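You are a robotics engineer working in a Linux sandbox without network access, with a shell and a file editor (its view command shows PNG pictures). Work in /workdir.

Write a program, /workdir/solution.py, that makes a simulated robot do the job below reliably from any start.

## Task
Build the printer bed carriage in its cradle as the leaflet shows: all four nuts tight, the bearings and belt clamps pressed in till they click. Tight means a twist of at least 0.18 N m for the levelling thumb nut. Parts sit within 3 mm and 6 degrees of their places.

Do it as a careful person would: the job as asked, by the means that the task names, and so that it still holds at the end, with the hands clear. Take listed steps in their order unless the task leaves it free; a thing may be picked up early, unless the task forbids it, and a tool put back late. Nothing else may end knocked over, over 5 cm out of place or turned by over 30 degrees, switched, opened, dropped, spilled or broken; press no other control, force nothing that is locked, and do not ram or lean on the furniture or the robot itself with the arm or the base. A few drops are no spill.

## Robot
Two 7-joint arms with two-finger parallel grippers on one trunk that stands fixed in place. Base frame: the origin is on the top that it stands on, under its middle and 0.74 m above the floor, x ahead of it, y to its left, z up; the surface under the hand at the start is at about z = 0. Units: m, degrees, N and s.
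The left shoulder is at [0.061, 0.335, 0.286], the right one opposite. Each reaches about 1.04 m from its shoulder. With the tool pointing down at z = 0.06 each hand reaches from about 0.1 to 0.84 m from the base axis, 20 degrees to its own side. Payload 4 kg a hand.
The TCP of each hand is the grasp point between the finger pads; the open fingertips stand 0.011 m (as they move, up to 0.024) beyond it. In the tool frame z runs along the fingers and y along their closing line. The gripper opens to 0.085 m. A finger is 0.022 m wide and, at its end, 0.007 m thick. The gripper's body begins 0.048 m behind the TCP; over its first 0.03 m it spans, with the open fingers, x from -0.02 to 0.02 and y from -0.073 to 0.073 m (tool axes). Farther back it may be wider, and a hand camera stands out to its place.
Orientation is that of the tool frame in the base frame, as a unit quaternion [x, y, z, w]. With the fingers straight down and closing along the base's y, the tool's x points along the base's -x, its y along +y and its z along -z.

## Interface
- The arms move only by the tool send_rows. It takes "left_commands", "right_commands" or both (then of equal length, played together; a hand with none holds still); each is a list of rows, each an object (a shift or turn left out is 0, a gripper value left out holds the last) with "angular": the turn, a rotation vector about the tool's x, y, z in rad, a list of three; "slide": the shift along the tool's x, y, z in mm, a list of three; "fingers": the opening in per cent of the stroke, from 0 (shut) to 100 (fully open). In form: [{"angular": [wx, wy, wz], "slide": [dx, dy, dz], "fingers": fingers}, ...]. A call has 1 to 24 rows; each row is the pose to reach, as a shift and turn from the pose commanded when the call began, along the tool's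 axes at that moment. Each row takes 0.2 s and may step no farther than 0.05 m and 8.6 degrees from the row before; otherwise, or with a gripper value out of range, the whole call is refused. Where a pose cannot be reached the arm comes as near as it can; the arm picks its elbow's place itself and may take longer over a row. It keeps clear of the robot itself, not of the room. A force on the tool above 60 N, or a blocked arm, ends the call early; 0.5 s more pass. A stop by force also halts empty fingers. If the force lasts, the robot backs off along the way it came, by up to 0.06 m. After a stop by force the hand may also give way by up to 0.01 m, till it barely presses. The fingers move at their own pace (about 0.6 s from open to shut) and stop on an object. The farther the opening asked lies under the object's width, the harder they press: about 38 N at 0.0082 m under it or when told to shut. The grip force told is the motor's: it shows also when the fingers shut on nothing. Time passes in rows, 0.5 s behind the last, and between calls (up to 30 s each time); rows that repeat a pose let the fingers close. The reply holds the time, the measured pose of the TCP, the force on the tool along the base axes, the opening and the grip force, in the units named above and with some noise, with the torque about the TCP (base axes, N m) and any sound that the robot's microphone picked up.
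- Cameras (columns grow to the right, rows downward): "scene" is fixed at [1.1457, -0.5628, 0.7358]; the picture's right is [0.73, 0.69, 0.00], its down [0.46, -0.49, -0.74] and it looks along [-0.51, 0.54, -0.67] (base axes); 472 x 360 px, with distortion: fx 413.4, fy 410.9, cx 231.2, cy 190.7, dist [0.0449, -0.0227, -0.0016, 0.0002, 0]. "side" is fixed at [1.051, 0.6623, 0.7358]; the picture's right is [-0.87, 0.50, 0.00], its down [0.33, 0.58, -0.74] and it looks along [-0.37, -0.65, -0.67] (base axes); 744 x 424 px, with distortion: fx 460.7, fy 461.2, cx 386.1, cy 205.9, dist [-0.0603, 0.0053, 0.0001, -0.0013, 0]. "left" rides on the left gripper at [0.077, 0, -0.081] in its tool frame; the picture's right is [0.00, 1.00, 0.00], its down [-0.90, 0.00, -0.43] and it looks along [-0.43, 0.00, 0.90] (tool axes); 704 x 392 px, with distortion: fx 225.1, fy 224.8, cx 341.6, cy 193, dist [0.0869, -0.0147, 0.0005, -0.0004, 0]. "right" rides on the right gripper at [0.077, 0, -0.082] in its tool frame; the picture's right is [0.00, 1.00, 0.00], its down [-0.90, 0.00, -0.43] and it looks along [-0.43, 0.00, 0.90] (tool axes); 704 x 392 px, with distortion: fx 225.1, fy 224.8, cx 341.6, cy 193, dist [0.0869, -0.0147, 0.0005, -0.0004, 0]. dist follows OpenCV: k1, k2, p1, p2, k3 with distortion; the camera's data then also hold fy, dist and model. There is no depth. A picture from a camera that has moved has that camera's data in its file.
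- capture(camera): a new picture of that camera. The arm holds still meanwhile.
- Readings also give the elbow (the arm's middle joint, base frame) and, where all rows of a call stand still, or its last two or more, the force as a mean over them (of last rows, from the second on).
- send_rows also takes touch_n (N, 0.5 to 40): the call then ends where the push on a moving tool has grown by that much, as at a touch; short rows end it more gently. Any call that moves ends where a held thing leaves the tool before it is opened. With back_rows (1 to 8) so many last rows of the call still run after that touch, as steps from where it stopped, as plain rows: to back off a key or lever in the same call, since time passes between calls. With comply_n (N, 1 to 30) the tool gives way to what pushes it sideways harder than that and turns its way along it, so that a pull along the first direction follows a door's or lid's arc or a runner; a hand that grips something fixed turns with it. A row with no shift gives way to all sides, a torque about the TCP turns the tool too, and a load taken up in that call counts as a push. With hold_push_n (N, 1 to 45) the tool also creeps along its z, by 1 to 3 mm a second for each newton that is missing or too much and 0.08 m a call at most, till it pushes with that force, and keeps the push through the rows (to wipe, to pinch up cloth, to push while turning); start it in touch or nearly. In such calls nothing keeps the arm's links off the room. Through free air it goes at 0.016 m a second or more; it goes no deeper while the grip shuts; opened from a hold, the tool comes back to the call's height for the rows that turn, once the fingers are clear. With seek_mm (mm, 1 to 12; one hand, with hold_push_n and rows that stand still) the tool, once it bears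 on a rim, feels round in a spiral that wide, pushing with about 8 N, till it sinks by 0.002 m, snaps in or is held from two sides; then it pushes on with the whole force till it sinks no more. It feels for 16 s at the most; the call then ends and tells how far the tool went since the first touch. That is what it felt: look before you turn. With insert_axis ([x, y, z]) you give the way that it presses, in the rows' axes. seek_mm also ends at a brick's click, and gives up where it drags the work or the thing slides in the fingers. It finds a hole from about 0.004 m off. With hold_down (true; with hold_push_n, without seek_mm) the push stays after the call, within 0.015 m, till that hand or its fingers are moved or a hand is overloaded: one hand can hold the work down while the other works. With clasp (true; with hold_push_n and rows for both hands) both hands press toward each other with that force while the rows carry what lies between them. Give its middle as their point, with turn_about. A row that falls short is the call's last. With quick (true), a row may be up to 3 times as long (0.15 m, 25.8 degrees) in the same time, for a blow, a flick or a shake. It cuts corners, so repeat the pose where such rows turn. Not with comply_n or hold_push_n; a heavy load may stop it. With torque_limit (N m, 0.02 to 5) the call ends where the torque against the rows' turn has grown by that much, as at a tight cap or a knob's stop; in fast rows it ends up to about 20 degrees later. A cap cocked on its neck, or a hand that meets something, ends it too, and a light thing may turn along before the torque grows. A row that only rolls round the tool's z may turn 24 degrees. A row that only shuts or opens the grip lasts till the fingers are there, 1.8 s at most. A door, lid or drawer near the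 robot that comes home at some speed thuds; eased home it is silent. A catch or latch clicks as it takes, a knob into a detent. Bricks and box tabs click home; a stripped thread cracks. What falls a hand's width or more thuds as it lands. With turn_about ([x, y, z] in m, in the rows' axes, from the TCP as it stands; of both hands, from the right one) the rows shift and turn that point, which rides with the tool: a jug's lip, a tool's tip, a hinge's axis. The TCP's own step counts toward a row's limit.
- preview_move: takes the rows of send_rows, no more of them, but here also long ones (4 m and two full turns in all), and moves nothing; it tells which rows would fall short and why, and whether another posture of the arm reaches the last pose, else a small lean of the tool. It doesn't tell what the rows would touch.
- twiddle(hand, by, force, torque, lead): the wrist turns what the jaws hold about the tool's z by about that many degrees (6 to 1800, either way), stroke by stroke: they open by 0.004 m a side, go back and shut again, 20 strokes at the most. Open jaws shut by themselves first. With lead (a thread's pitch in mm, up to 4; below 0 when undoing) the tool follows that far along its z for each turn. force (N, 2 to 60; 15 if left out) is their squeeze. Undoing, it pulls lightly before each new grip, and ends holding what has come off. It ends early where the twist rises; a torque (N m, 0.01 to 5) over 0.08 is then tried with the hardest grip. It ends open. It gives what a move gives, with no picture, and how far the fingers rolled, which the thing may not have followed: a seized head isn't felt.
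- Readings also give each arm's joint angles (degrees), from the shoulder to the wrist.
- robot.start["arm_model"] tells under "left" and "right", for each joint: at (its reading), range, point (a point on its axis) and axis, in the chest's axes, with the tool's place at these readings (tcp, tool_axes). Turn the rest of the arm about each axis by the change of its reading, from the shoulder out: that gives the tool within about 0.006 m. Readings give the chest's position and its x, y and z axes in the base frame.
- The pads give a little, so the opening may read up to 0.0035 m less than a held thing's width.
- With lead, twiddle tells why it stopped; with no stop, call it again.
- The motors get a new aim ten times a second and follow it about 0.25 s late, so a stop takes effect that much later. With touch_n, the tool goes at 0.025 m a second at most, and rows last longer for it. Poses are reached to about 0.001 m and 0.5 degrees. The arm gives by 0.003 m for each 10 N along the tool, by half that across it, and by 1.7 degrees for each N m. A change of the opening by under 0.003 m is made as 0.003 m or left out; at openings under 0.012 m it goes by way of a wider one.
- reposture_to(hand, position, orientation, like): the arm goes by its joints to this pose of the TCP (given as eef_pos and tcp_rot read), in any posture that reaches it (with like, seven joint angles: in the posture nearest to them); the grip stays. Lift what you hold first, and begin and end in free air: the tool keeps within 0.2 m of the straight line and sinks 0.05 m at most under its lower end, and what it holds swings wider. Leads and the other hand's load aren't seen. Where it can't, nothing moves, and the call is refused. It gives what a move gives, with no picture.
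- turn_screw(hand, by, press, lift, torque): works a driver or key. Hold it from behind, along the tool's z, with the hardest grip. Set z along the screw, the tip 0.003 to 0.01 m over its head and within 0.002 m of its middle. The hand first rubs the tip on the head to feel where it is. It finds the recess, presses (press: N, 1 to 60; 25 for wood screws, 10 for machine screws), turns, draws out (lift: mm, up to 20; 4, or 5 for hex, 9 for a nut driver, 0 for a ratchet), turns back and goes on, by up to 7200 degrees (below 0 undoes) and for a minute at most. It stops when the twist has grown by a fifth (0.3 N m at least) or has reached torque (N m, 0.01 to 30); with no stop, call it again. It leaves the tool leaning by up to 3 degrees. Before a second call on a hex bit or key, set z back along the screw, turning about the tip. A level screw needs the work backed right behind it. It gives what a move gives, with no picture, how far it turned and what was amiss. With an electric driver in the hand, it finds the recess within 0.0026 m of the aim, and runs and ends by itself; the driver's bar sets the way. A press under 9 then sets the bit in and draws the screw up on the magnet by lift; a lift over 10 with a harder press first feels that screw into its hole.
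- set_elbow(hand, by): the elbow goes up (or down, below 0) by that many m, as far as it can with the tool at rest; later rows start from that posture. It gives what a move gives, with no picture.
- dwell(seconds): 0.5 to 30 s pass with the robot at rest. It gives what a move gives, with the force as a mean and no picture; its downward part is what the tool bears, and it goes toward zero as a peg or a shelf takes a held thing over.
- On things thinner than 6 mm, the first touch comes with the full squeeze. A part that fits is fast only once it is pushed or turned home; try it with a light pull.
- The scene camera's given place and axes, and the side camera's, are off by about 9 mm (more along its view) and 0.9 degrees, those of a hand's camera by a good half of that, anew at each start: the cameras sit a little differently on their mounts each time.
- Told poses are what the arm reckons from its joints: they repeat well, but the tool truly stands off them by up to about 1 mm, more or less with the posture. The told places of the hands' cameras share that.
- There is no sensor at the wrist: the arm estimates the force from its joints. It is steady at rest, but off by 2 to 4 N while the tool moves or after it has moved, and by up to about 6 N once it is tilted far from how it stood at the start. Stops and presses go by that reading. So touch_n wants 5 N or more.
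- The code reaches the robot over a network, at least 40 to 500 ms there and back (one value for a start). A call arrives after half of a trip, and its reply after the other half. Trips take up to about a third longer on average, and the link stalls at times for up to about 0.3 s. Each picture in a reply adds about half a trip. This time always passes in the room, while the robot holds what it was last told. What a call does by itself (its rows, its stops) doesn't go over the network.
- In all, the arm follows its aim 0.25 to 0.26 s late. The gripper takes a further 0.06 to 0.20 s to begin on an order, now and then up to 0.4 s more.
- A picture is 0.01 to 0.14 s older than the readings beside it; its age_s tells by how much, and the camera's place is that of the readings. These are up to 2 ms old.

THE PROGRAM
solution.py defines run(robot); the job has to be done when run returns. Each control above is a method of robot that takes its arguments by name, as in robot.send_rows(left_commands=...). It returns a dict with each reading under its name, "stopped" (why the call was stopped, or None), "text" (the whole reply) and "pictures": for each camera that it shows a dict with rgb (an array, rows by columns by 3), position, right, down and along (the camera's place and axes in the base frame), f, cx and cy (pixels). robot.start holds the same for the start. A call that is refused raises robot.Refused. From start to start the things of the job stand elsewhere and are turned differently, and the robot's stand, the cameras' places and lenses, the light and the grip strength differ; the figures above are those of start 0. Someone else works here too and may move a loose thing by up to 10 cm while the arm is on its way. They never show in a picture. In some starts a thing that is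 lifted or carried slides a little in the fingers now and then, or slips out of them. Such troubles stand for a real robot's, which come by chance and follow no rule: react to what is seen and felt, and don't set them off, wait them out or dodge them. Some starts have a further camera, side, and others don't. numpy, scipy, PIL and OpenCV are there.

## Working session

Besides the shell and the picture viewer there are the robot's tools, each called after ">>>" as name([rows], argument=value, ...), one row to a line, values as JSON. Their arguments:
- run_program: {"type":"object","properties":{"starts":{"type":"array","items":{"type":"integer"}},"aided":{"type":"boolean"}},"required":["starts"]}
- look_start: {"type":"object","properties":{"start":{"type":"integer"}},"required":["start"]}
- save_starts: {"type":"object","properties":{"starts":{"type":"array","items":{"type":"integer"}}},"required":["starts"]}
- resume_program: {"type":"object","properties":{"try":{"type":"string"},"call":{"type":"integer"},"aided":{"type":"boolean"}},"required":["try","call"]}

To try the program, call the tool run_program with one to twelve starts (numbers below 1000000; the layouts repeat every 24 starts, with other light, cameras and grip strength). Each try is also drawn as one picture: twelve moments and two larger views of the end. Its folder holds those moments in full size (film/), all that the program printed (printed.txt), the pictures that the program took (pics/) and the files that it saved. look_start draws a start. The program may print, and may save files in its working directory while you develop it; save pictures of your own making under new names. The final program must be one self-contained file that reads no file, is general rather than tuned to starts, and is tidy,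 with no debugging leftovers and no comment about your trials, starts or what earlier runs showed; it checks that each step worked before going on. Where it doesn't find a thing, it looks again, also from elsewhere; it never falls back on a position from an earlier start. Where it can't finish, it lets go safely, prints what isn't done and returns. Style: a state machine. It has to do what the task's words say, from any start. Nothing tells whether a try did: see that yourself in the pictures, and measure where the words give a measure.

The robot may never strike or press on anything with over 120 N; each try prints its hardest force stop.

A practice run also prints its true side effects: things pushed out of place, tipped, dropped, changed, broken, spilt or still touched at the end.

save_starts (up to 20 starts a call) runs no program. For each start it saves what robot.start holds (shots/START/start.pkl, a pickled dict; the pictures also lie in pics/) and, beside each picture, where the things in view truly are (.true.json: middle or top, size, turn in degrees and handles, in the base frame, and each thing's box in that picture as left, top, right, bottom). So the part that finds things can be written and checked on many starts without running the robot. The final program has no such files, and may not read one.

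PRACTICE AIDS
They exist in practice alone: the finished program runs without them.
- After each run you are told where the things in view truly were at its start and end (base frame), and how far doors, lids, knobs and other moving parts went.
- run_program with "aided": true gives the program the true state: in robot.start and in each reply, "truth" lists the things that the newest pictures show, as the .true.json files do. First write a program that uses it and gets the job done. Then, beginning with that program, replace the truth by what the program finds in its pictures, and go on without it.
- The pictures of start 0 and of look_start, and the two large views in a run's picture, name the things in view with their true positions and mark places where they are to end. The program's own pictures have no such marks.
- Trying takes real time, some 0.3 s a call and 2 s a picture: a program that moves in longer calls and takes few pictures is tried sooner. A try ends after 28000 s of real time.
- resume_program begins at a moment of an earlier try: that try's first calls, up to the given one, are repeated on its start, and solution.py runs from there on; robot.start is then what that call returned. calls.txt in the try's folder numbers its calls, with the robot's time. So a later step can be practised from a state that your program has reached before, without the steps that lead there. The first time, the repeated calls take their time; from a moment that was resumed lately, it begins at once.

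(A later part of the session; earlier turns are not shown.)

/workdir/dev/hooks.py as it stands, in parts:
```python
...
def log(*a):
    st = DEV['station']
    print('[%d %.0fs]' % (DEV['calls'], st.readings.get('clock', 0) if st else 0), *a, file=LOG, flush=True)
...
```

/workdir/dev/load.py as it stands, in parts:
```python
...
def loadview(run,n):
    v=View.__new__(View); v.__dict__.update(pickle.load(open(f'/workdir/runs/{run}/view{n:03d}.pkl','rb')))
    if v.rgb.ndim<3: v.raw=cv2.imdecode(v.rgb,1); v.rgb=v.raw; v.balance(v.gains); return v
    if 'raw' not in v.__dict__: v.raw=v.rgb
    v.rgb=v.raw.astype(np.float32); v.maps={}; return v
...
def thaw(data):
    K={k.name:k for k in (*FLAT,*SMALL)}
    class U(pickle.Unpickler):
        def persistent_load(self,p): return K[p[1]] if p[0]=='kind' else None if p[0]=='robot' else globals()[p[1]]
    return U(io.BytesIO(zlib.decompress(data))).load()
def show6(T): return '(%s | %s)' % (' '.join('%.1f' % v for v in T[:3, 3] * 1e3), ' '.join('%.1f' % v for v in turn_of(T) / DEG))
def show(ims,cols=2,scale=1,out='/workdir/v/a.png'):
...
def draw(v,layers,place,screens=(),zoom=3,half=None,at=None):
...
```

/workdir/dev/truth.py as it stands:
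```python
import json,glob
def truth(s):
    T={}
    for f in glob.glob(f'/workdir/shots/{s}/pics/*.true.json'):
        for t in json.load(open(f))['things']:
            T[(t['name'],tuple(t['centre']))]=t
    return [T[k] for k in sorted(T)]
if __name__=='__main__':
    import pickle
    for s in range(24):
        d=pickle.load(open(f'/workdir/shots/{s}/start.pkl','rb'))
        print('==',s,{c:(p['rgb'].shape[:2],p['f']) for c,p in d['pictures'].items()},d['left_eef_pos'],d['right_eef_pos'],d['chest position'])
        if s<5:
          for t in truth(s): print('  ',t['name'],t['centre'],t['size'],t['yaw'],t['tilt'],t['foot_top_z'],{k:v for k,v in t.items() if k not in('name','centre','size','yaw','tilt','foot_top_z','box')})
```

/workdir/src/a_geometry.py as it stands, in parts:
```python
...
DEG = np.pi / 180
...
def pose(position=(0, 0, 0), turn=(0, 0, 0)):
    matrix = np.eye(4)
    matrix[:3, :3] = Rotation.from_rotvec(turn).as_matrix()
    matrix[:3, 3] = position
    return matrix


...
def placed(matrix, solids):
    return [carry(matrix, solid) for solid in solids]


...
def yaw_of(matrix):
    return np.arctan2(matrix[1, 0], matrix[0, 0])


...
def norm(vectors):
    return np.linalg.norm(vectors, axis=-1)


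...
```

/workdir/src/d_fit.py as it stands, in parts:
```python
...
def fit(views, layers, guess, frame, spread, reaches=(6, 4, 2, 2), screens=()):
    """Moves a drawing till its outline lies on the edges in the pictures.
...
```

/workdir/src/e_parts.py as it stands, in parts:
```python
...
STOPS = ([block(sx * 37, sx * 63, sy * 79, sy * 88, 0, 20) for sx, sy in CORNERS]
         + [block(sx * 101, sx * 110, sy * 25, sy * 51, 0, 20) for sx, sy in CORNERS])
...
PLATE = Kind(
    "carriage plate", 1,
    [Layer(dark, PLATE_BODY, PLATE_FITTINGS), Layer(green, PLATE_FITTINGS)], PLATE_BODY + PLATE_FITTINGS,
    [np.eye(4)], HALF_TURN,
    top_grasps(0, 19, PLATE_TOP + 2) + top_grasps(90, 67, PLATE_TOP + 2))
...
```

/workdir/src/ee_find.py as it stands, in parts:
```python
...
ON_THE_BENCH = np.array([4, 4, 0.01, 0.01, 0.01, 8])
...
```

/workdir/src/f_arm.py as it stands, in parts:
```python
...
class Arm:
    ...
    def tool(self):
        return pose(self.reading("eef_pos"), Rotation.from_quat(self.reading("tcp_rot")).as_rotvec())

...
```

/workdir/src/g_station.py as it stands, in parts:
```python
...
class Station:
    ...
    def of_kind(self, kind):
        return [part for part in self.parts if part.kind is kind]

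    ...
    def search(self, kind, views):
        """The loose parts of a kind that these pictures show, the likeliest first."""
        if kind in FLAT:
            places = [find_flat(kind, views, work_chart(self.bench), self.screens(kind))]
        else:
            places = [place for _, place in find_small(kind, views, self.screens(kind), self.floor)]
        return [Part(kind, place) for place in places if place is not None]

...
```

```bash
cd /workdir; for s in 13 14; do n=$(grep -n "left the tool" runs/023_start$s/log.txt | head -1 | cut -d: -f1); sed -n "$((n-14)),$((n+22))p" runs/023_start$s/log.txt | cut -c1-260; grep STOCK runs/023_start$s/log.txt | cut -c1-420; echo; done
```

```text
[114 203s] send_rows right 1  [ 743.2 -155.3   89.8] F [-0.5 -2.4 -1.3] T [ 0.25  0.02 -0.04] w19.6 g0  
[115 207s] send_rows right 19  [ 581.8 -375.    79.1] F [-0.7 -0.4  0.1] T [ 0.03 -0.05  0.04] w19.6 g0  
[117 208s] view 23 right
[117 208s] measure levelling spring sup 0.93 n 28 moved (-0.2 -0.3 -0.0 | -0.0 0.0 -0.0) mid [ 582.04 -375.03   10.  ] yaw -0.6 truth ([0.582, -0.375, 0.01], 82.0, 0)
[118 211s] send_rows right 8 {'touch_n': 12} [ 581.7 -375.2   43.2] F [-1.1  0.6  0.2] T [-0.02 -0.14 -0.09] w19.6 g0  
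[119 212s] send_rows right 2  [ 582.6 -375.    44. ] F [0.1 0.7 0.3] T [-0.18  0.08  0.01] w19.6 g0  
[120 213s] send_rows right 2  [ 582.2 -375.2   43.5] F [ 0.2  1.1 -0.6] T [-0.14  0.04 -0.03] w19.6 g0  
[121 214s] send_rows right 2  [ 582.2 -375.7   43.8] F [ 1.   0.7 -1.4] T [-0.16  0.28 -0.09] w19.6 g0  
[122 215s] send_rows right 2  [ 582.3 -374.5   43. ] F [ 1.2  0.6 -1. ] T [-0.13  0.23  0.02] w19.6 g0  
[123 217s] send_rows right 6 {'touch_n': 6} [ 581.8 -375.    31.8] F [0.4 0.6 0.7] T [-0.15  0.21  0.01] w19.6 g0  
[124 218s] send_rows right 1  [ 581.7 -375.    31.8] F [0.6 0.6 0.7] T [-0.15  0.24  0.01] w12.0 g34  
[126 219s] view 24 right
[126 219s] sight levelling spring sup 0.86 n 12 slip (1.1 0.2 1.9 | -0.2 -5.5 -0.0) true-seat (array([ 0.01,  0.05, -0.  ]), 0)
[127 221s] send_rows right 4  [ 581.9 -375.3   52.1] F [-1.8  0.5 -1.8] T [-0.23 -0.17 -0.12] w12.0 g34  
[128 224s] send_rows right 23  [ 648.2 -156.8   92.8] F [-0.4 -0.6  0.9] T [ 0.11  0.   -0.03] w0.0 g28 stopped in row 15 (right hand): the held thing left the tool; the commanded pose is now the measured one {'stopped in row 15 (right hand)': 'the held thing 
[128 224s] TROUBLE the right arm did not arrive: stopped in row 15 (right hand): the held thing left the tool; the commanded pose is now the measured one
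[128 224s] STATE recover levelling spring
[129 225s] send_rows right 1  [ 648.  -156.4   92.3] F [-0.3 -0.6  0.5] T [0.11 0.11 0.05] w19.9 g0  
[130 227s] send_rows right 7  [ 648.5 -156.4  140.8] F [-0.6  0.9 -0.3] T [-0.17  0.05 -0.12] w19.9 g0  
[130 227s] STATE survey levelling spring
[131 233s] send_rows right 24  [ 435.  -537.5  315.6] F [-0.2  0.9 -0.4] T [-0.06  0.15 -0.07] w19.9 g0  
[132 234s] send_rows right 4  [ 386.9 -559.4  329.7] F [0.5 0.2 0.8] T [-0.12  0.16 -0.18] w19.9 g0  
[133 236s] reposture_to right   [ 387.4 -559.4  329.6] F [-0.5  0.3  1.3] T [-0.01  0.01 -0.2 ] w19.9 g0  
[134 241s] send_rows left 24  [664.3 218.7 225.8] F [-0.5 -1.8 -0.2] T [ 0.21 -0.19 -0.04] w85.0 g0  
[135 242s] send_rows left 1  [664.  218.8 225.7] F [-0.3 -1.4  0.1] T [ 0.06 -0.12  0.04] w85.0 g0  
[137 243s] view 25 left
[138 246s] send_rows left 13  [455.  220.7 226.5] F [-0.3  0.1 -0.5] T [-0.07 -0.3  -0.06] w85.0 g0  
[140 248s] view 26 left
[141 253s] send_rows left 21  [387.7 560.5 329.4] F [ 0.4 -0.8 -1. ] T [ 0.1  -0.04  0.11] w85.0 g0  
[142 254s] reposture_to left   [387.9 559.4 330. ] F [-0.1  1.3 -0.7] T [-0.19  0.05  0.02] w85.0 g0  
[143 259s] send_rows right 20  [ 662.8 -379.8  227.2] F [-1.7 -1.7  0.4] T [ 0.11 -0.26  0.09] w19.9 g0  
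[145 260s] view 27 right
[146 263s] send_rows right 13  [ 454.8 -394.3  226.7] F [-0.5 -1.2 -0.9] T [ 0.22 -0.02  0.12] w19.9 g0  
[147 265s] reposture_to right   [ 454.5 -393.8  226.6] F [-2.  -0.2 -0.6] T [ 0.11 -0.13 -0.22] w19.9 g0  
[149 266s] view 28 right
[149 266s] STOCK [('plate', 754, 178, 9), ('rest', 504, -295, 6), ('spring', 473, -236, 10), ('spring', 540, -155, 10), ('spring', 645, -196, 20), ('nut', 560, 233, 7), ('nut', 545, 104, 7), ('nut', 659, 340, 7), ('nut', 479, -23, 7), ('bearing', 668, -476, 7)
[149 266s] CHECKPOINT c0149 149
[58 116s] STOCK [('bed', 735, -332, 17), ('plate', 754, 178, 9), ('rest', 505, -294, 6), ('spring', 824, -115, 10), ('spring', 582, -375, 10), ('spring', 540, -153, 10), ('spring', 472, -233, 10), ('nut', 659, 340, 6), ('nut', 560, 233, 7), ('nut', 479, -23, 6), ('nut', 544, 105, 7), ('bearing', 668, -476, 7), ('bearing', 566, -235, 7), ('clamp', 574, -104, 8), ('clamp', 558, 18, 8)]
[149 266s] STOCK [('plate', 754, 178, 9), ('rest', 504, -295, 6), ('spring', 473, -236, 10), ('spring', 540, -155, 10), ('spring', 645, -196, 20), ('nut', 560, 233, 7), ('nut', 545, 104, 7), ('nut', 659, 340, 7), ('nut', 479, -23, 7), ('bearing', 668, -476, 7), ('bearing', 566, -234, 7), ('clamp', 558, 18, 8), ('clamp', 574, -104, 8)]
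[691 1394s] STOCK [('rest', 505, -294, 6), ('nut', 458, -14, 7), ('bearing', 669, -476, 7), ('bearing', 567, -236, 8), ('clamp', 558, 17, 8), ('clamp', 574, -104, 8)]

[180 377s] send_rows right 16  [ 597.  -430.4   80. ] F [ 0.5 -0.1  1.6] T [-0.15  0.26  0.32] w19.5 g0  
[181 380s] reposture_to right   [ 597.4 -430.    79.6] F [-0.9 -0.9  0.7] T [ 0.05 -0.06  0.08] w19.5 g0  
[183 381s] view 33 right
[183 381s] measure levelling spring sup 1.00 n 25 moved (-0.5 -0.3 -0.0 | -0.0 0.0 0.0) mid [ 601.52 -421.96   10.  ] yaw 59.5 truth ([0.602, -0.421, 0.01], -53.0, 0)
[184 384s] send_rows right 7 {'touch_n': 12} [ 599.9 -424.4   45.6] F [ 0.7 -0.3  1.2] T [-0.19  0.22  0.24] w19.5 g0  
[185 385s] send_rows right 2  [ 599.7 -425.4   45.4] F [0.3 1.2 1.3] T [-0.2   0.22  0.34] w19.5 g0  
[186 386s] send_rows right 2  [ 599.7 -424.4   45.4] F [-0.6  0.   0.2] T [-0.04  0.09  0.12] w19.5 g0  
[187 387s] send_rows right 2  [ 600.2 -424.8   45.9] F [0.5 0.  0.3] T [-0.22  0.22  0.29] w19.5 g0  
[188 388s] send_rows right 2  [ 600.2 -424.9   45.5] F [-0.4  0.1  1.5] T [-0.14  0.11  0.17] w19.5 g0  
[189 391s] send_rows right 6 {'touch_n': 6} [ 599.9 -424.6   33.1] F [-0.6  0.3  2.5] T [-0.04  0.21  0.12] w19.5 g0  
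[190 392s] send_rows right 1  [ 600.  -424.7   33.5] F [-0.5 -0.2  2.6] T [0.01 0.17 0.12] w12.0 g37  
[192 393s] view 34 right
[192 393s] sight levelling spring sup 1.00 n 13 slip (0.6 0.1 0.9 | -0.1 -2.1 -0.0) true-seat (array([0.36, 1.01, 0.2 ]), 0)
[193 395s] send_rows right 4  [ 599.7 -424.5   54.4] F [-0.1 -0.4  0. ] T [-0.12  0.14  0.17] w12.0 g36  
[194 401s] send_rows right 24  [ 720.8 -229.3   84.3] F [-1.1 -1.1  0.5] T [ 0.19 -0.09  0.  ] w0.0 g29 stopped in row 23 (right hand): the held thing left the tool; the commanded pose is now the measured one {'stopped in row 23 (right hand)': 'the held thing 
[194 401s] TROUBLE the right arm did not arrive: stopped in row 23 (right hand): the held thing left the tool; the commanded pose is now the measured one
[194 401s] STATE recover levelling spring
[195 402s] send_rows right 1  [ 720.9 -229.3   84.4] F [-1.3 -0.9  1. ] T [ 0.18 -0.1  -0.02] w20.1 g0  
[196 404s] send_rows right 7  [ 718.2 -229.3  131.6] F [-0.2 -1.3 -0.6] T [0.06 0.06 0.12] w20.1 g0  
[196 404s] STATE survey levelling spring
[197 410s] send_rows right 24  [ 436.5 -546.5  316.2] F [-0.1 -0.2  0.2] T [0.11 0.01 0.09] w20.1 g0  
[198 411s] send_rows right 4  [ 386.8 -559.3  329.8] F [-0.6 -1.3  0.2] T [ 0.2   0.02 -0.06] w20.1 g0  
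[199 414s] reposture_to right   [ 387.  -559.8  330.6] F [-0.4 -1.5  0.7] T [0.13 0.01 0.03] w20.1 g0  
[200 420s] send_rows left 23  [663.9 268.4 226.7] F [-0.4  0.7  1.4] T [-0.01 -0.12 -0.06] w19.5 g0  
[201 421s] reposture_to left   [663.4 270.2 227. ] F [0.1 0.2 0.9] T [ 0.17 -0.17 -0.05] w19.5 g0  
[203 423s] view 35 left
[204 427s] send_rows left 13  [456.3 255.6 227.4] F [0.1 0.2 0.1] T [-0.03 -0.31 -0.06] w19.5 g0  
[206 428s] view 36 left
[207 433s] send_rows left 19  [387.5 559.7 330.2] F [ 1.3 -1.8  0.8] T [ 0.34 -0.03 -0.08] w19.5 g0  
[208 435s] reposture_to left   [388.  559.8 330. ] F [ 1.1 -1.2  0.6] T [ 0.15  0.03 -0.2 ] w19.5 g0  
[209 440s] send_rows right 21  [ 664.7 -329.7  226.7] F [-1.7  0.4  2.7] T [-0.17  0.12  0.06] w20.1 g0  
[211 441s] view 37 right
[212 445s] send_rows right 11  [ 483.5 -329.7  231.9] F [-0.3 -1.4  2.6] T [0.16 0.16 0.12] w20.1 g0  
[213 447s] reposture_to right   [ 483.9 -330.4  232.6] F [-1.2 -0.6  2.1] T [0.   0.01 0.05] w20.1 g0  
[215 448s] view 38 right
[215 448s] STOCK [('plate', 765, 293, 9), ('rest', 505, -245, 6), ('spring', 696, -258, 6), ('spring', 507, -319, 10), ('nut', 395, 242, 6), ('nut', 488, 193, 6), ('nut', 628, 161, 7), ('nut', 527, 121, 6), ('bearing', 611, -488, 8), ('bearing', 499, -137, 8),
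[215 448s] CHECKPOINT c0215 215
[93 206s] STOCK [('bed', 705, -276, 17), ('plate', 766, 293, 9), ('rest', 505, -244, 6), ('spring', 558, 72, 10), ('spring', 526, -434, 10), ('spring', 602, -422, 10), ('spring', 506, -319, 10), ('nut', 395, 242, 6), ('nut', 486, 194, 7), ('nut', 627, 162, 7), ('nut', 525, 122, 7), ('bearing', 500, -136, 7), ('bearing', 611, -487, 8), ('clamp', 532, 262, 8), ('clamp', 412, 294, 8)]
[215 448s] STOCK [('plate', 765, 293, 9), ('rest', 505, -245, 6), ('spring', 696, -258, 6), ('spring', 507, -319, 10), ('nut', 395, 242, 6), ('nut', 488, 193, 6), ('nut', 628, 161, 7), ('nut', 527, 121, 6), ('bearing', 611, -488, 8), ('bearing', 499, -137, 8), ('clamp', 532, 262, 8)]
[499 1035s] STOCK [('rest', 505, -244, 6), ('nut', 355, 187, 6), ('nut', 487, 193, 6), ('nut', 627, 161, 7), ('bearing', 499, -136, 7), ('bearing', 612, -488, 8), ('clamp', 532, 262, 8), ('clamp', 412, 294, 8)]
```

```bash
cd /workdir; show(){ n=$(grep -n "TROUBLE $2" runs/023_start$1/log.txt | sed -n "${3:-1}p" | cut -d: -f1); sed -n "$((n-${4:-12})),$((n))p" runs/023_start$1/log.txt | cut -c1-230; echo; }; show 13 "the fingers missed"; show 14 "the fingers missed"; show 11 "the fingers met" 1 20; show 15 "the carriage" 1 12;  show 15 "the carriage" 2 8
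```

```text
[660 1333s] send_rows left 12  [388.5 559.2 331.8] F [ 1.4 -1.  -1. ] T [0.01 0.07 0.  ] w39.6 g0  
[661 1335s] reposture_to left   [388.2 559.7 330.2] F [ 0.9 -1.5 -0.4] T [0.17 0.03 0.05] w39.6 g0  
[662 1336s] send_rows right 1  [ 387.6 -559.5  330.2] F [-0.4  0.9  1.2] T [-0.12  0.06 -0.18] w39.1 g0  
[663 1342s] send_rows right 24  [ 530.8 -172.8  136.9] F [-0.3 -0.4  0.2] T [-0.05  0.09  0.09] w39.1 g0  
[664 1344s] send_rows right 7  [489.6 -59.4  72.5] F [-1.1 -0.1  0.2] T [ 0.09 -0.09 -0.03] w39.1 g0  
[666 1345s] view 60 right
[666 1345s] measure thumb nut sup 0.81 n 47 moved (0.1 -0.1 -0.0 | 0.0 -0.0 -0.0) mid [489.97 -59.66   6.5 ] yaw -0.0 truth ([0.49, -0.06, 0.007], -24.0, 0)
[667 1347s] send_rows right 7 {'touch_n': 12} [490.3 -59.5  38. ] F [-1.5 -0.2  1.1] T [-0.05 -0.08  0.1 ] w39.1 g0  
[668 1348s] send_rows right 2  [490.1 -59.5  38.3] F [-2.3 -0.1  0.1] T [ 0.04 -0.33  0.07] w39.1 g0  
[669 1350s] send_rows right 7 {'touch_n': 6} [489.5 -59.5  26.2] F [-1.4 -0.2  1. ] T [0.07 0.   0.06] w39.1 g0  
[670 1351s] send_rows right 1  [489.4 -59.5  26.2] F [-1.3 -0.1  1. ] T [0.05 0.01 0.06] w0.0 g25  
[671 1352s] send_rows right 1  [489.4 -59.5  26.2] F [-1.3  0.   1. ] T [0.05 0.01 0.06] w38.9 g0  
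[671 1352s] TROUBLE the fingers missed the thumb nut

[471 985s] send_rows left 23  [394.1 240.7  73. ] F [0.2 0.6 0.8] T [ 0.   -0.05 -0.08] w39.3 g0  
[472 987s] reposture_to left   [394.8 241.7  73. ] F [1.2 0.2 0.7] T [ 0.12 -0.01  0.03] w39.3 g0  
[474 988s] view 58 left
[474 988s] measure thumb nut sup 0.85 n 47 moved (0.5 0.5 -0.0 | -0.0 -0.0 -0.0) mid [395.23 242.06   6.5 ] yaw -55.9 truth ([0.396, 0.241, 0.007], -164.0, 0)
[475 991s] send_rows left 8 {'touch_n': 12} [395.  241.7  37.4] F [0.7 0.9 0.8] T [-0.04 -0.06 -0.02] w39.3 g0  
[476 992s] send_rows left 2  [395.6 242.8  38.3] F [ 0.8  1.3 -0.2] T [ 0.01 -0.18 -0.12] w39.3 g0  
[477 994s] send_rows left 2  [394.7 242.1  38.4] F [0.5 0.6 0.2] T [ 0.07 -0.25 -0.11] w39.3 g0  
[478 995s] send_rows left 2  [395.1 241.9  37.9] F [0.7 0.8 0.2] T [ 0.   -0.27  0.02] w39.3 g0  
[479 996s] send_rows left 2  [395.6 241.9  38.1] F [1.1 0.7 0.4] T [ 0.11 -0.1   0.17] w39.3 g0  
[480 998s] send_rows left 6 {'touch_n': 6} [395.3 241.9  26.6] F [ 1.   0.5 -0.4] T [0.06 0.05 0.06] w39.3 g0  
[481 999s] send_rows left 1  [395.2 241.9  26.6] F [ 1.   0.6 -0.3] T [0.06 0.05 0.05] w0.0 g27  
[482 1001s] send_rows left 1  [395.2 241.9  26.6] F [ 0.9  0.6 -0.3] T [0.05 0.04 0.07] w38.7 g0  
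[482 1001s] TROUBLE the fingers missed the thumb nut

[920 1847s] send_rows left 6  [565.7 148.5  65. ] F [-1.   0.2  0.6] T [-0.06 -0.1  -0.2 ] w0.0 g27  
[921 1850s] reposture_to left   [565.9 149.9  64.4] F [ 0.3 -0.6 -0.7] T [ 0.08  0.01 -0.24] w0.0 g27  
[923 1851s] view 77 left
[924 1856s] send_rows left 24  [517.2 121.5  64.9] F [-0.4 -0.1 -1.6] T [-0.06 -0.15 -0.02] w0.0 g27  
[925 1860s] send_rows left 16  [537.1  80.2  64.8] F [-1.  -1.2 -1.4] T [ 0.17 -0.2  -0.07] w0.0 g27  
[926 1865s] reposture_to left   [537.2  79.9  64.9] F [-0.6 -2.  -0.4] T [ 0.16 -0.12 -0.01] w0.0 g27  
[928 1866s] view 78 left
[928 1866s] measure belt clamp sup 0.91 n 81 moved (0.1 -0.0 -0.0 | -0.0 0.0 0.4) mid [577.57 103.66   8.  ] yaw 161.3 truth ([0.578, 0.103, 0.008], 161.0, 90)
[928 1866s] PLAN belt clamp left w20 lean -22 -22 from [582.08 102.13  28.74] to [487.54 106.78  28.74] goal None cost 6.3 1.5s
[929 1869s] send_rows left 1  [537.   79.9  64.6] F [-0.6 -1.9 -0.4] T [ 0.13 -0.13 -0.02] w28.0 g0  
[930 1874s] send_rows left 21  [592.   99.4  74. ] F [ 0.7 -0.5 -0.2] T [0.28 0.06 0.07] w28.0 g0  
[931 1876s] reposture_to left   [591.1  99.1  73.7] F [ 0.9 -0.9  0.7] T [0.17 0.05 0.02] w28.0 g0  
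[933 1877s] view 79 left
[933 1877s] measure belt clamp sup 0.73 n 35 moved (-0.3 -0.1 0.0 | -0.0 0.0 -1.9) mid [577.61 103.43   8.  ] yaw 159.4 truth ([0.578, 0.103, 0.008], 161.0, 90)
[934 1879s] send_rows left 7 {'touch_n': 12} [581.9 101.7  40.7] F [ 1.3 -0.6 -0.6] T [0.16 0.17 0.09] w28.0 g0  
[935 1880s] send_rows left 2  [582.3 102.   40.9] F [ 1.  -0.6 -0.4] T [0.26 0.12 0.08] w28.0 g0  
[936 1881s] send_rows left 2  [582.4 102.1  41.2] F [ 1.  -0.8 -0.4] T [0.18 0.14 0.08] w28.0 g0  
[937 1882s] send_rows left 2  [582.2 101.3  40.3] F [ 0.7 -0.2 -1. ] T [0.13 0.22 0.11] w28.0 g0  
[938 1883s] send_rows left 2  [582.1 101.3  41. ] F [ 1.  -0.9 -0.2] T [0.33 0.22 0.05] w28.0 g0  
[939 1885s] send_rows left 7 {'touch_n': 6} [581.2 101.5  33.9] F [ 0.7 -0.5  0. ] T [0.23 0.09 0.07] w28.0 g0 stopped in row 7 (left hand): the force on the tool changed by as much as was asked; the commanded pose now li {'stoppe
[939 1885s] TROUBLE the fingers met something beside the belt clamp

[983 2123s] send_rows left 2  [475.9 160.   41.1] F [ 0.3 -1.   0.4] T [ 0.03 -0.1  -0.17] w22.9 g0  
[984 2124s] send_rows left 2  [475.7 160.1  41.3] F [ 1.3 -1.3  1. ] T [ 0.09 -0.17 -0.02] w22.9 g0  
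[985 2125s] send_rows left 2  [475.8 160.1  41.2] F [ 0.6 -1.8  0.6] T [ 0.11 -0.17 -0.04] w22.9 g0  
[986 2127s] send_rows left 6 {'touch_n': 6} [475.9 159.9  29.5] F [-0.2 -0.1  2.1] T [-0.22 -0.38  0.13] w22.9 g0  
[987 2128s] send_rows left 1  [476.  159.9  29.4] F [-0.1 -0.2  2.1] T [-0.2  -0.36  0.14] w15.2 g37  
[989 2129s] view 85 left
[989 2129s] sight linear bearing sup 0.54 n 14 slip (4.5 0.1 2.2 | 0.0 -9.4 0.3) true-seat (array([0.85, 0.06, 0.51]), 1)
[990 2131s] send_rows left 4  [475.5 159.9  49.6] F [ 1.  -1.   0.7] T [-0.15 -0.08 -0.16] w15.2 g37  
[991 2136s] send_rows left 19  [734.3  24.7  86.3] F [ 1.3 -1.6  0.2] T [ 0.26 -0.07 -0.15] w15.2 g37  
[993 2137s] view 86 left
[993 2137s] sight linear bearing sup 0.80 n 20 slip (1.7 0.0 0.8 | -0.1 -2.3 0.1) true-seat (array([-0.18,  0.99,  0.2 ]), 1)
[993 2137s] measure failed the carriage plate is not where it should be
[993 2137s] TROUBLE the carriage plate is not where it should be

[1042 2242s] send_rows left 1  [482.5 159.9  28.7] F [ 0.9 -1.   1.8] T [-0.13 -0.29  0.14] w15.2 g37  
[1044 2243s] view 95 left
[1044 2243s] sight linear bearing sup 0.59 n 13 slip (1.9 -0.1 1.0 | 0.2 -3.6 -0.1) true-seat (array([-3.6 , -0.2 ,  0.51]), 0)
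[1045 2245s] send_rows left 4  [483.  159.5  48.9] F [ 0.2 -1.4 -0.1] T [-0.06 -0.04 -0.11] w15.2 g36  
[1046 2249s] send_rows left 18  [734.4  26.4  85.6] F [-0.7 -1.2  0.7] T [ 0.23 -0.31 -0.08] w15.2 g37  
[1048 2251s] view 96 left
[1048 2251s] sight linear bearing sup 0.86 n 19 slip (0.4 0.1 0.2 | -0.6 -3.5 -0.7) true-seat (array([-0.03, -4.56,  0.7 ]), 1)
[1048 2251s] measure failed the carriage plate is not where it should be
[1048 2251s] TROUBLE the carriage plate is not where it should be
```

```bash
cd /workdir/dev; python3 - <<'E'
from load import *
v=loadview('023_start11',79); st=thaw(v.state)
print('cradle',show6(st.cradle)); 
for p in st.parts:
    if not p.fitted: print(p.kind.name,show6(p.pose),p.middle)
print(v.truth and [(t['name'],t['centre'],t['yaw']) for t in v.truth])
print(show6(v.tool))
ims=[v.raw, loadview('023_start11',78).raw, loadview('023_start15',86).raw, loadview('023_start15',96).raw]
show(ims,2,1)
E
sed -n '/^\[939 /,/^\[1000 /p' ../runs/023_start11/log.txt | grep -v send_rows | cut -c1-220
```

```text
cradle (691.3 70.2 0.0 | 0.0 0.0 90.1)
bearing rest (506.2 -144.1 -0.0 | -0.0 0.0 90.0) [ 0.506 -0.144  0.006]
belt clamp (574.4 94.2 8.0 | 19.2 117.2 117.2) [0.578 0.104 0.008]
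belt clamp (582.1 37.2 8.0 | 66.0 -74.2 -74.2) [0.572 0.038 0.008]
[('heated bed', [0.69, 0.07, 0.027], -91.0), ('levelling spring', [0.751, -0.016, 0.023], -46.0), ('levelling spring', [0.755, 0.154, 0.023], 178.0), ('levelling spring', [0.626, -0.014, 0.023], -128.0), ('levelling spring', [0.628, 0.155, 0.023], 173.0), ('carriage plate', [0.691, 0.07, 0.042], 89.0), ('levelling thumb nut', [0.628, 0.156, 0.043], -8.0), ('levelling thumb nut', [0.754, 0.154, 0.043], -42.0), ('levelling thumb nut', [0.626, -0.014, 0.043], 49.0), ('levelling thumb nut', [0.752, -0.016, 0.043], -120.0), ('linear bearing', [0.647, 0.07, 0.048], 89.0), ('belt clamp', [0.578, 0.103, 0.008], 161.0), ('linear bearing', [0.735, 0.069, 0.048], 89.0), ('belt clamp', [0.571, 0.038, 0.008], -95.0), ('bearing rest', [0.505, -0.145, 0.006], 90.0), ('leaflet', [0.293, 0.077, 0.133], 90.0)]
(591.1 99.1 73.8 | -170.8 28.0 33.9)
[939 1885s] TROUBLE the fingers met something beside the belt clamp
[939 1885s] STATE recover belt clamp
[941 1888s] STATE survey belt clamp
[944 1894s] view 80 left
[947 1898s] view 81 left
[952 1909s] view 82 right
[955 1913s] view 83 right
[955 1913s] STOCK [('rest', 506, -144, 6), ('clamp', 572, 38, 8), ('clamp', 578, 104, 8)]
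[955 1913s] CHECKPOINT c0955 955
[955 1913s] STATE fit_part belt clamp
[957 1920s] reposture_to right   [ 387.7 -559.3  330. ] F [-1.3 -0.5  0. ] T [-0.09 -0.01  0.14] w47.3 g0  
[960 1929s] reposture_to left   [557.9 138.2  70.3] F [-0.8  0.2  0.1] T [-0.02 -0.02 -0.04] w36.0 g0  
[962 1930s] view 84 left
[965 1942s] reposture_to left   [536.9  79.7  65. ] F [-1.5 -1.1 -1.4] T [ 0.14 -0.34 -0.15] w36.0 g0  
[967 1944s] view 85 left
[967 1944s] measure belt clamp sup 0.94 n 83 moved (0.1 -0.0 0.0 | -0.0 0.0 0.6) mid [577.48 103.57   8.  ] yaw 161.3 truth ([0.578, 0.103, 0.008], 161.0, 90)
[967 1944s] PLAN belt clamp right w20 lean -30 -30 from [571.34 105.64  28.62] to [ 533.07 -276.45   28.62] goal None cost 6.7 1.7s
[973 1967s] reposture_to right   [560.  109.7  72.6] F [-1.9 -0.9  0.6] T [-0.05  0.09  0.05] w28.3 g0  
[975 1968s] view 86 right
[975 1968s] measure belt clamp sup 0.68 n 28 moved (1.8 0.5 0.0 | -0.0 0.0 -1.9) mid [579.6  103.92   8.  ] yaw 159.5 truth ([0.578, 0.103, 0.008], 161.0, 90)
[984 1978s] view 87 right
[984 1978s] sight belt clamp sup 0.91 n 32 slip (-0.9 0.3 -0.4 | -0.4 3.4 0.5) true-seat (array([-1.98,  0.19, -0.02]), 89)
[989 1995s] reposture_to right   [ 533.1 -276.3   50.9] F [-1.3  0.4  1.7] T [-0.5   0.02 -0.17] w20.3 g34  
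[991 1996s] view 88 right
[991 1996s] sight belt clamp sup 0.91 n 32 slip (0.4 -0.1 0.2 | 0.2 -1.1 0.0) true-seat (array([-0.95, -1.27,  1.01]), 89)
[999 2006s] PLAN belt clamp left w18 lean 45 -45 from [ 515.13 -273.04   27.08] to [557.27 347.89  27.08] goal None cost 3.8 0.5s
```

View /workdir/v/a.png

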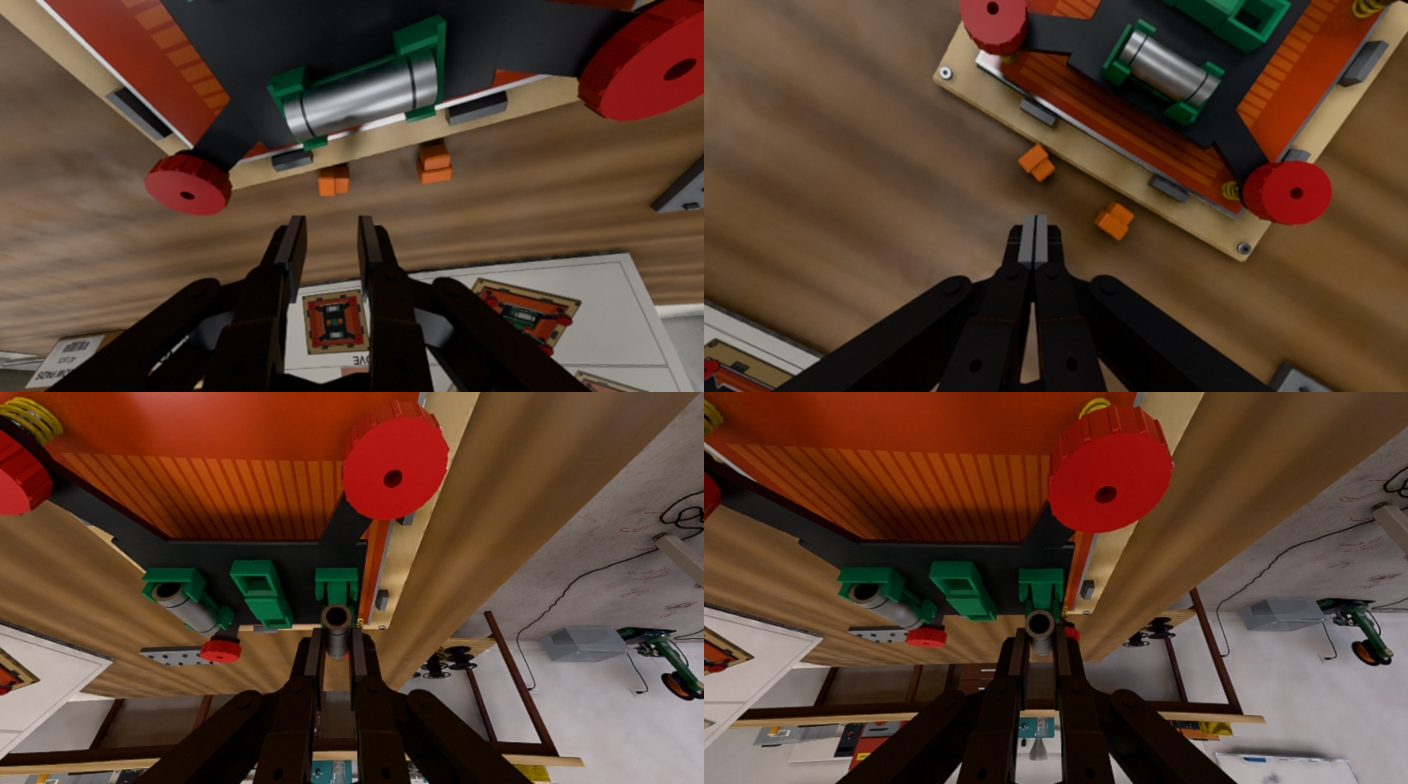

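```bash
cd /workdir/dev; cat > t_m.py <<'E'
from load import *
import re
def redo(run,n,kind,pic=False):
    v=loadview(run,n); st=thaw(v.state); part=st.of_kind(kind)[0]
    held=[p for p in st.parts if not p.fitted]
    bottom = np.vstack(part.solids)[:, 2].min()
    around = [solid for other in st.parts if other is not part for solid in other.solids]
    screens = [solid for solid in around + placed(st.cradle, STOPS) if solid[:, 2].max() > bottom + 0.006]
    frame = pose(part.middle, Z * yaw_of(part.pose))
    f=fit([v], kind.layers, part.pose, frame, ON_THE_BENCH, (10,6,3,2), screens)
    t=[t for t in v.truth if kind.name in t['name']]
    print(run,n,'sup %.2f n %d'%(f.support,f.count),'was',part.pose[:2,3]*1e3,'now',f.pose[:2,3]*1e3,'yaw %.1f'%(yaw_of(f.pose)/DEG),t and (t[0]['centre'],t[0]['yaw']),'lean %.0f'%np.degrees(np.arctan2(v.tool[2,0],-v.tool[2,2])))
    if pic: return draw(v,kind.layers,f.pose,screens,zoom=2)
if __name__=='__main__':
    show([redo('023_start15',86,PLATE,True)[:500]],1)
    redo('023_start15',96,PLATE)
E
python3 t_m.py; grep -h "measure carriage" ../runs/02[03]*/log.txt | awk '{print $7}' | sort -n | tr '\n' ' '; echo; grep -h "measure heated" ../runs/02[03]*/log.txt | awk '{print $7}' | sort -n | head -40 | tr '\n' ' '; sed -n '/^\[1048 /,/^\[1120 /p' ../runs/023_start15/log.txt | grep -v "send_rows\|view\|repos" | cut -c1-220
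```

```text
023_start15 86 sup 0.46 n 245 was [689.988  18.532] now [690.213  17.33 ] yaw -91.2 ([0.69, 0.019, 0.042], 89.0) lean -30
023_start15 96 sup 0.45 n 224 was [689.988  18.532] now [689.954  15.91 ] yaw -91.4 ([0.69, 0.019, 0.042], 89.0) lean -38
0.52 0.54 0.54 0.56 0.57 0.59 0.60 0.60 0.60 0.62 0.63 0.64 0.64 0.66 0.67 0.67 0.69 0.69 0.70 0.70 0.70 0.70 0.70 0.70 0.71 0.72 0.72 0.72 0.72 0.72 0.72 0.73 0.73 0.73 0.74 0.75 0.75 0.75 0.76 0.77 0.77 0.78 0.79 0.79 0.80 0.80 0.80 0.80 0.80 0.81 0.81 0.82 0.82 0.82 0.82 0.82 0.82 0.84 0.84 0.85 0.85 0.85 0.85 0.86 0.86 0.86 0.86 0.86 0.87 0.87 0.88 0.88 0.89 0.90 0.90 0.91 0.91 0.92 0.93 0.94 0.94 
0.60 0.61 0.66 0.70 0.71 0.71 0.72 0.73 0.73 0.73 0.73 0.74 0.75 0.75 0.76 0.78 0.79 0.79 0.80 0.80 0.80 0.80 0.82 0.82 0.82 0.82 0.83 0.83 0.83 0.83 0.83 0.83 0.83 0.83 0.83 0.84 0.84 0.85 0.85 0.85 [1048 2251s] sight linear bearing sup 0.86 n 19 slip (0.4 0.1 0.2 | -0.6 -3.5 -0.7) true-seat (array([-0.03, -4.56,  0.7 ]), 1)
[1048 2251s] measure failed the carriage plate is not where it should be
[1048 2251s] TROUBLE the carriage plate is not where it should be
[1048 2251s] STATE recover linear bearing
[1052 2259s] sight linear bearing sup 0.64 n 14 slip (0.2 0.0 0.2 | -0.1 -1.0 -0.1) true-seat (array([-3.68,  0.  , -0.46]), 1)
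[1057 2268s] STATE survey linear bearing
[1072 2298s] STOCK [('rest', 505, -195, 6), ('bearing', 470, 161, 7), ('clamp', 477, 68, 8)]
[1072 2298s] CHECKPOINT c1072 1072
[1072 2298s] STATE fit_part linear bearing
[1084 2332s] measure linear bearing sup 0.79 n 96 moved (-0.0 -0.1 0.0 | -0.0 0.0 -0.4) mid [470.55 160.05   7.5 ] yaw -1.1 truth ([0.471, 0.16, 0.008], -1.0, 0)
[1084 2332s] PLAN linear bearing left w45 lean 15 15 from [470.6  162.51  30.94] to [731.52  17.9   70.94] goal 0 cost 2.6 0.2s
[1090 2350s] measure linear bearing sup 0.60 n 34 moved (-0.4 -0.1 -0.0 | 0.0 -0.0 0.0) mid [470.15 159.97   7.5 ] yaw 178.9 truth ([0.471, 0.16, 0.008], -1.0, 0)
[1099 2363s] sight linear bearing sup 0.47 n 27 slip (-1.0 0.0 2.2 | -0.2 -2.5 0.1) true-seat (array([-0.04,  0.01,  0.49]), 0)
[1104 2374s] sight linear bearing sup 0.32 n 18 slip (0.3 -0.1 0.3 | -0.5 2.2 1.0) true-seat (array([ 0.1 , -0.02,  0.29]), 0)
[1104 2374s] measure carriage plate sup 0.90 n 261 moved (-0.4 0.1 0.0 | 0.0 0.0 0.0) mid [689.54  18.68  42.01] yaw -90.9 truth ([0.69, 0.019, 0.042], 89.0, 0)
[1110 2384s] INSERT linear bearing 0.1 off [0.37 0.15]
[1112 2387s] CHECKPOINT c1112 1112
[1112 2387s] STATE press_in linear bearing
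[1118 2400s] CHECKPOINT c1118 1118
[1118 2400s] STATE fit_part belt clamp
```

View /workdir/v/a.png

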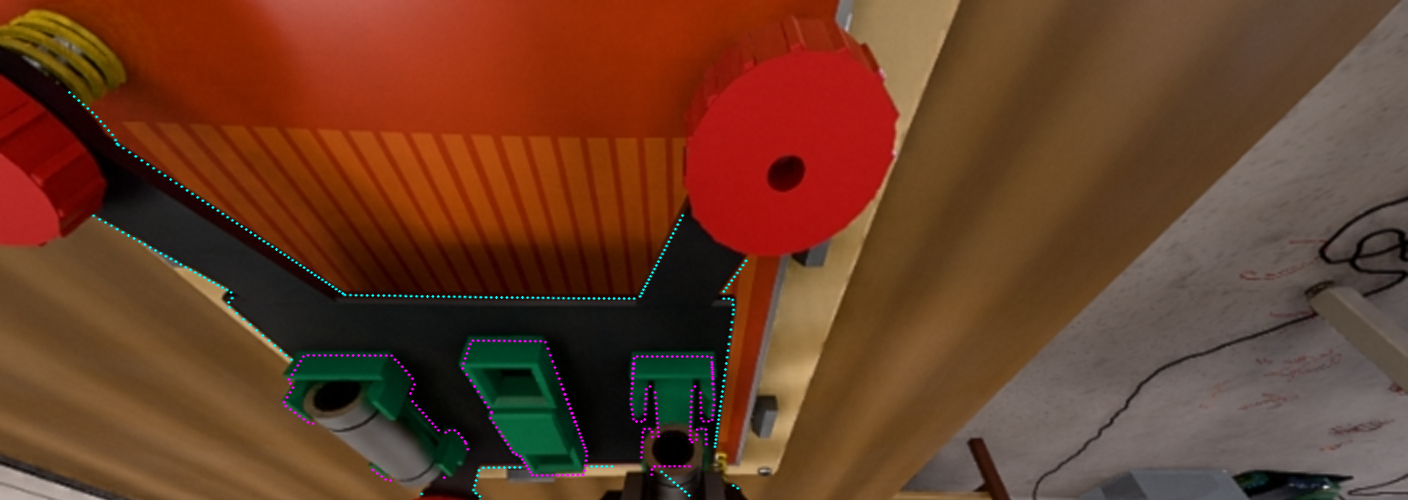

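```bash
cd /workdir/dev; python3 - <<'E'
import re,glob,numpy as np,collections
rows=[]
for f in sorted(glob.glob('/workdir/runs/02[03]*/log.txt')):
    plan=None
    for l in open(f):
        if ' PLAN ' in l: plan=re.search(r'PLAN (.*?) (left|right) (w\d+) lean (\S+) (\S+)',l).groups()
        m=re.search(r'measure (carriage plate|heated bed) sup (\S+) n (\d+).*mid \[(.*?)\] yaw (\S+) truth \(\[(.*?)\], (\S+),',l)
        if m and plan and plan[0]!=m.group(1) and not (plan[0]=='heated bed'):
            mid=np.array(m.group(4).split(),float); t=np.array(m.group(6).split(','),float)*1e3
            rows.append((m.group(1),plan[0].split()[-1],int(plan[4]),float(m.group(2)),np.linalg.norm((mid-t)[:2])))
d=collections.defaultdict(list)
for r in rows: d[r[:3]].append(r[3:])
for k in sorted(d): a=np.array(d[k]); print(k,len(a),'sup min %.2f mean %.2f'%(a[:,0].min(),a[:,0].mean()),'err mean %.1f max %.1f'%(a[:,1].mean(),a[:,1].max()))
E
```

```text
('carriage plate', 'bearing', -30) 3 sup min 0.54 mean 0.57 err mean 1.3 max 2.1
('carriage plate', 'bearing', -15) 3 sup min 0.57 mean 0.60 err mean 1.1 max 1.5
('carriage plate', 'bearing', -8) 1 sup min 0.59 mean 0.59 err mean 0.5 max 0.5
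('carriage plate', 'bearing', -7) 3 sup min 0.54 mean 0.64 err mean 1.1 max 1.7
('carriage plate', 'bearing', 0) 9 sup min 0.60 mean 0.69 err mean 0.7 max 1.7
('carriage plate', 'bearing', 7) 1 sup min 0.79 mean 0.79 err mean 0.3 max 0.3
('carriage plate', 'bearing', 15) 5 sup min 0.52 mean 0.77 err mean 0.7 max 1.3
('carriage plate', 'bearing', 23) 1 sup min 0.87 mean 0.87 err mean 0.8 max 0.8
('carriage plate', 'bearing', 45) 1 sup min 0.89 mean 0.89 err mean 0.3 max 0.3
('carriage plate', 'clamp', 0) 12 sup min 0.64 mean 0.81 err mean 1.1 max 2.1
('carriage plate', 'clamp', 8) 8 sup min 0.75 mean 0.87 err mean 0.7 max 0.9
('carriage plate', 'clamp', 15) 2 sup min 0.86 mean 0.90 err mean 0.4 max 0.6
('heated bed', 'nut', 0) 30 sup min 0.66 mean 0.87 err mean 0.7 max 1.7
('heated bed', 'nut', 7) 4 sup min 0.74 mean 0.92 err mean 1.1 max 1.8
('heated bed', 'nut', 8) 2 sup min 0.82 mean 0.85 err mean 0.3 max 0.4
('heated bed', 'nut', 15) 9 sup min 0.89 mean 0.98 err mean 0.6 max 1.1
('heated bed', 'nut', 22) 5 sup min 0.90 mean 0.96 err mean 0.9 max 1.4
('heated bed', 'nut', 23) 6 sup min 0.94 mean 0.98 err mean 0.8 max 1.2
('heated bed', 'nut', 30) 5 sup min 0.84 mean 0.95 err mean 0.9 max 3.0
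('heated bed', 'plate', -15) 1 sup min 0.98 mean 0.98 err mean 0.5 max 0.5
('heated bed', 'plate', 0) 2 sup min 0.88 mean 0.94 err mean 0.8 max 1.0
('heated bed', 'plate', 7) 3 sup min 0.91 mean 0.97 err mean 0.8 max 1.4
('heated bed', 'plate', 8) 1 sup min 0.87 mean 0.87 err mean 0.4 max 0.4
('heated bed', 'plate', 15) 6 sup min 0.83 mean 0.86 err mean 0.8 max 1.4
('heated bed', 'plate', 22) 2 sup min 0.84 mean 0.86 err mean 0.9 max 1.5
('heated bed', 'plate', 23) 1 sup min 0.86 mean 0.86 err mean 2.1 max 2.1
('heated bed', 'spring', -30) 1 sup min 0.75 mean 0.75 err mean 0.8 max 0.8
('heated bed', 'spring', -23) 1 sup min 0.97 mean 0.97 err mean 1.1 max 1.1
('heated bed', 'spring', -15) 3 sup min 0.80 mean 0.93 err mean 1.1 max 1.3
('heated bed', 'spring', -8) 1 sup min 0.95 mean 0.95 err mean 0.6 max 0.6
('heated bed', 'spring', -7) 1 sup min 0.90 mean 0.90 err mean 0.9 max 0.9
('heated bed', 'spring', 0) 28 sup min 0.73 mean 0.91 err mean 0.8 max 1.9
('heated bed', 'spring', 7) 3 sup min 0.78 mean 0.88 err mean 0.6 max 0.7
('heated bed', 'spring', 8) 3 sup min 0.72 mean 0.91 err mean 0.7 max 0.9
('heated bed', 'spring', 15) 15 sup min 0.60 mean 0.96 err mean 0.8 max 1.6
('heated bed', 'spring', 22) 3 sup min 0.88 mean 0.95 err mean 0.4 max 0.6
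('heated bed', 'spring', 23) 7 sup min 0.99 mean 1.00 err mean 1.0 max 2.3
('heated bed', 'spring', 30) 2 sup min 1.00 mean 1.00 err mean 1.0 max 1.7
('heated bed', 'spring', 35) 1 sup min 0.94 mean 0.94 err mean 1.1 max 1.1
```

```bash
cd /workdir; grep -h TIGHTEN runs/023_start{11,13,15,18}/log.txt | sed 's/.*TIGHTEN//' | cut -c1-330; ls runs/023_start13 | grep -v "view\|state"; tail -5 runs/023_start13/printed.txt
```

```text
 left span 120 turns 7.0 twist 2 -9 -2 -4 0 8 -9 13 1 7 -5 3 -3 6 -5 -9 -6 9 34 18 26 32s 36s 57s 48s 38s 28s 30s 38s mean 38 |
 right span 90 turns 7.0 twist 8 -12 5 1 -20 15 -1 3 34 16 16 -21 3 -13 -5 -17 -12 19 21 -24 -5 -22 10 18 31 32 25 38 2s -12s 38s 12s 24s 35s 1s 33s mean 17 |
 left span 120 turns 9.0 twist 0 26 4 21 1 -11 3 -9 -9 -12 -14 15 2 3 -13 -10 -2 -5 19 36 21 -6s 11s 9s 10s -4s 26s 25s 10s 34 33 42 25 31 36 19s 37s 31s 27s 29s 25s 36s 40s mean 31 |
 left span 120 turns 7.0 twist -1 21 12 -1 4 18 -1 -11 -10 -3 -9 3 -5 2 -7 15 12 10 26 28 9 35s 35s 10s 44s 36s 40s 19s 43s mean 33 |
 right span 120 turns 7.0 twist 2 21 15 11 18 -10 1 2 4 30 2 16 -7 -1 5 -8 2 15 43 33 40 28s 35s 32s 16s 43s 18s 40s 23s mean 29 |
 left span 120 turns 7.0 twist 3 22 0 1 -2 2 -11 2 4 -19 -7 14 9 -10 -15 10 12 3 30 16 11 32s 25s 40s 18s 42s 30s 27s 31s mean 31 |
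 left span 90 turns 7.0 twist 1 -7 -9 4 11 31 -7 1 22 -1 -11 -8 -12 1 -3 -14 10 3 3 22 3 -1 10 19 26 34 38 55 31s 24s 52s 27s 39s 32s 9s 33s mean 31 |
 right span 120 turns 7.0 twist 3 -7 10 13 10 22 10 4 -3 24 -1 6 -25 9 -1 -4 -32 3 27 15 28 3s 14s 16s 18s 26s -4s 3s 16s mean 12 |
 right span 90 turns 7.0 twist 0 15 9 16 4 -2 -3 5 -2 7 -3 1 0 7 9 9 0 7 -2 -1 -9 9 -13 17 9 16 35 18 32s 48s 42s 40s 35s 37s 26s 66s mean 41 |
 left span 120 turns 9.0 twist 1 5 3 5 11 -1 0 -11 -21 4 -2 -7 -4 1 -1 -1 -9 20 23 36 29 14s 3s 17s -4s 19s 15s 26s -9s 33 38 35 47 30 26 25s 32s 19s 12s 35s 17s 23s 36s mean 25 |
 left span 90 turns 7.0 twist 1 8 -6 -4 4 -4 -17 14 3 -12 -1 6 0 -2 4 10 -13 13 3 10 1 -6 0 -6 17 24 33 10 22s 41s 23s 24s 24s 39s 26s -6s mean 24 |
 right span 120 turns 7.0 twist 0 -9 -2 -6 6 8 1 -7 -2 7 12 -12 -2 -6 11 -1 -11 13 12 26 25 2s 10s 9s 14s 13s 29s 11s 17s mean 13 |
 right span 90 turns 7.0 twist 4 2 13 -18 5 7 16 -1 19 5 10 10 5 -18 3 2 6 -2 -5 3 5 -5 13 17 10 19 18 15 51s 29s 51s 49s 22s 30s 41s 42s mean 39 |
 left span 120 turns 7.0 twist -7 0 1 4 -3 -7 5 0 -4 1 -3 3 -3 0 5 5 6 -2 18 23 38 18s -3s 11s 14s 13s 13s 6s 25s mean 12 |
 left span 60 turns 7.0 twist 1 7 3 -4 11 2 -1 -13 12 6 -11 -3 15 5 2 6 -8 -1 -6 6 4 -12 1 2 3 -5 -3 -6 -10 -5 17 1 6 0 5 -7 19 30 34 40 48 29 39s 39s 49s 74s 36s 27s 21s 34s mean 40 |
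 right span 120 turns 7.0 twist 3 9 6 4 1 10 5 2 -1 -6 -1 -7 1 -4 3 -4 -5 -4 3 17 23 37s 29s 40s 34s 30s 34s 40s 30s mean 34 |
calls.txt
film
film.png
log.txt
pics
printed.txt
solution.py
The bed carriage is built.
```

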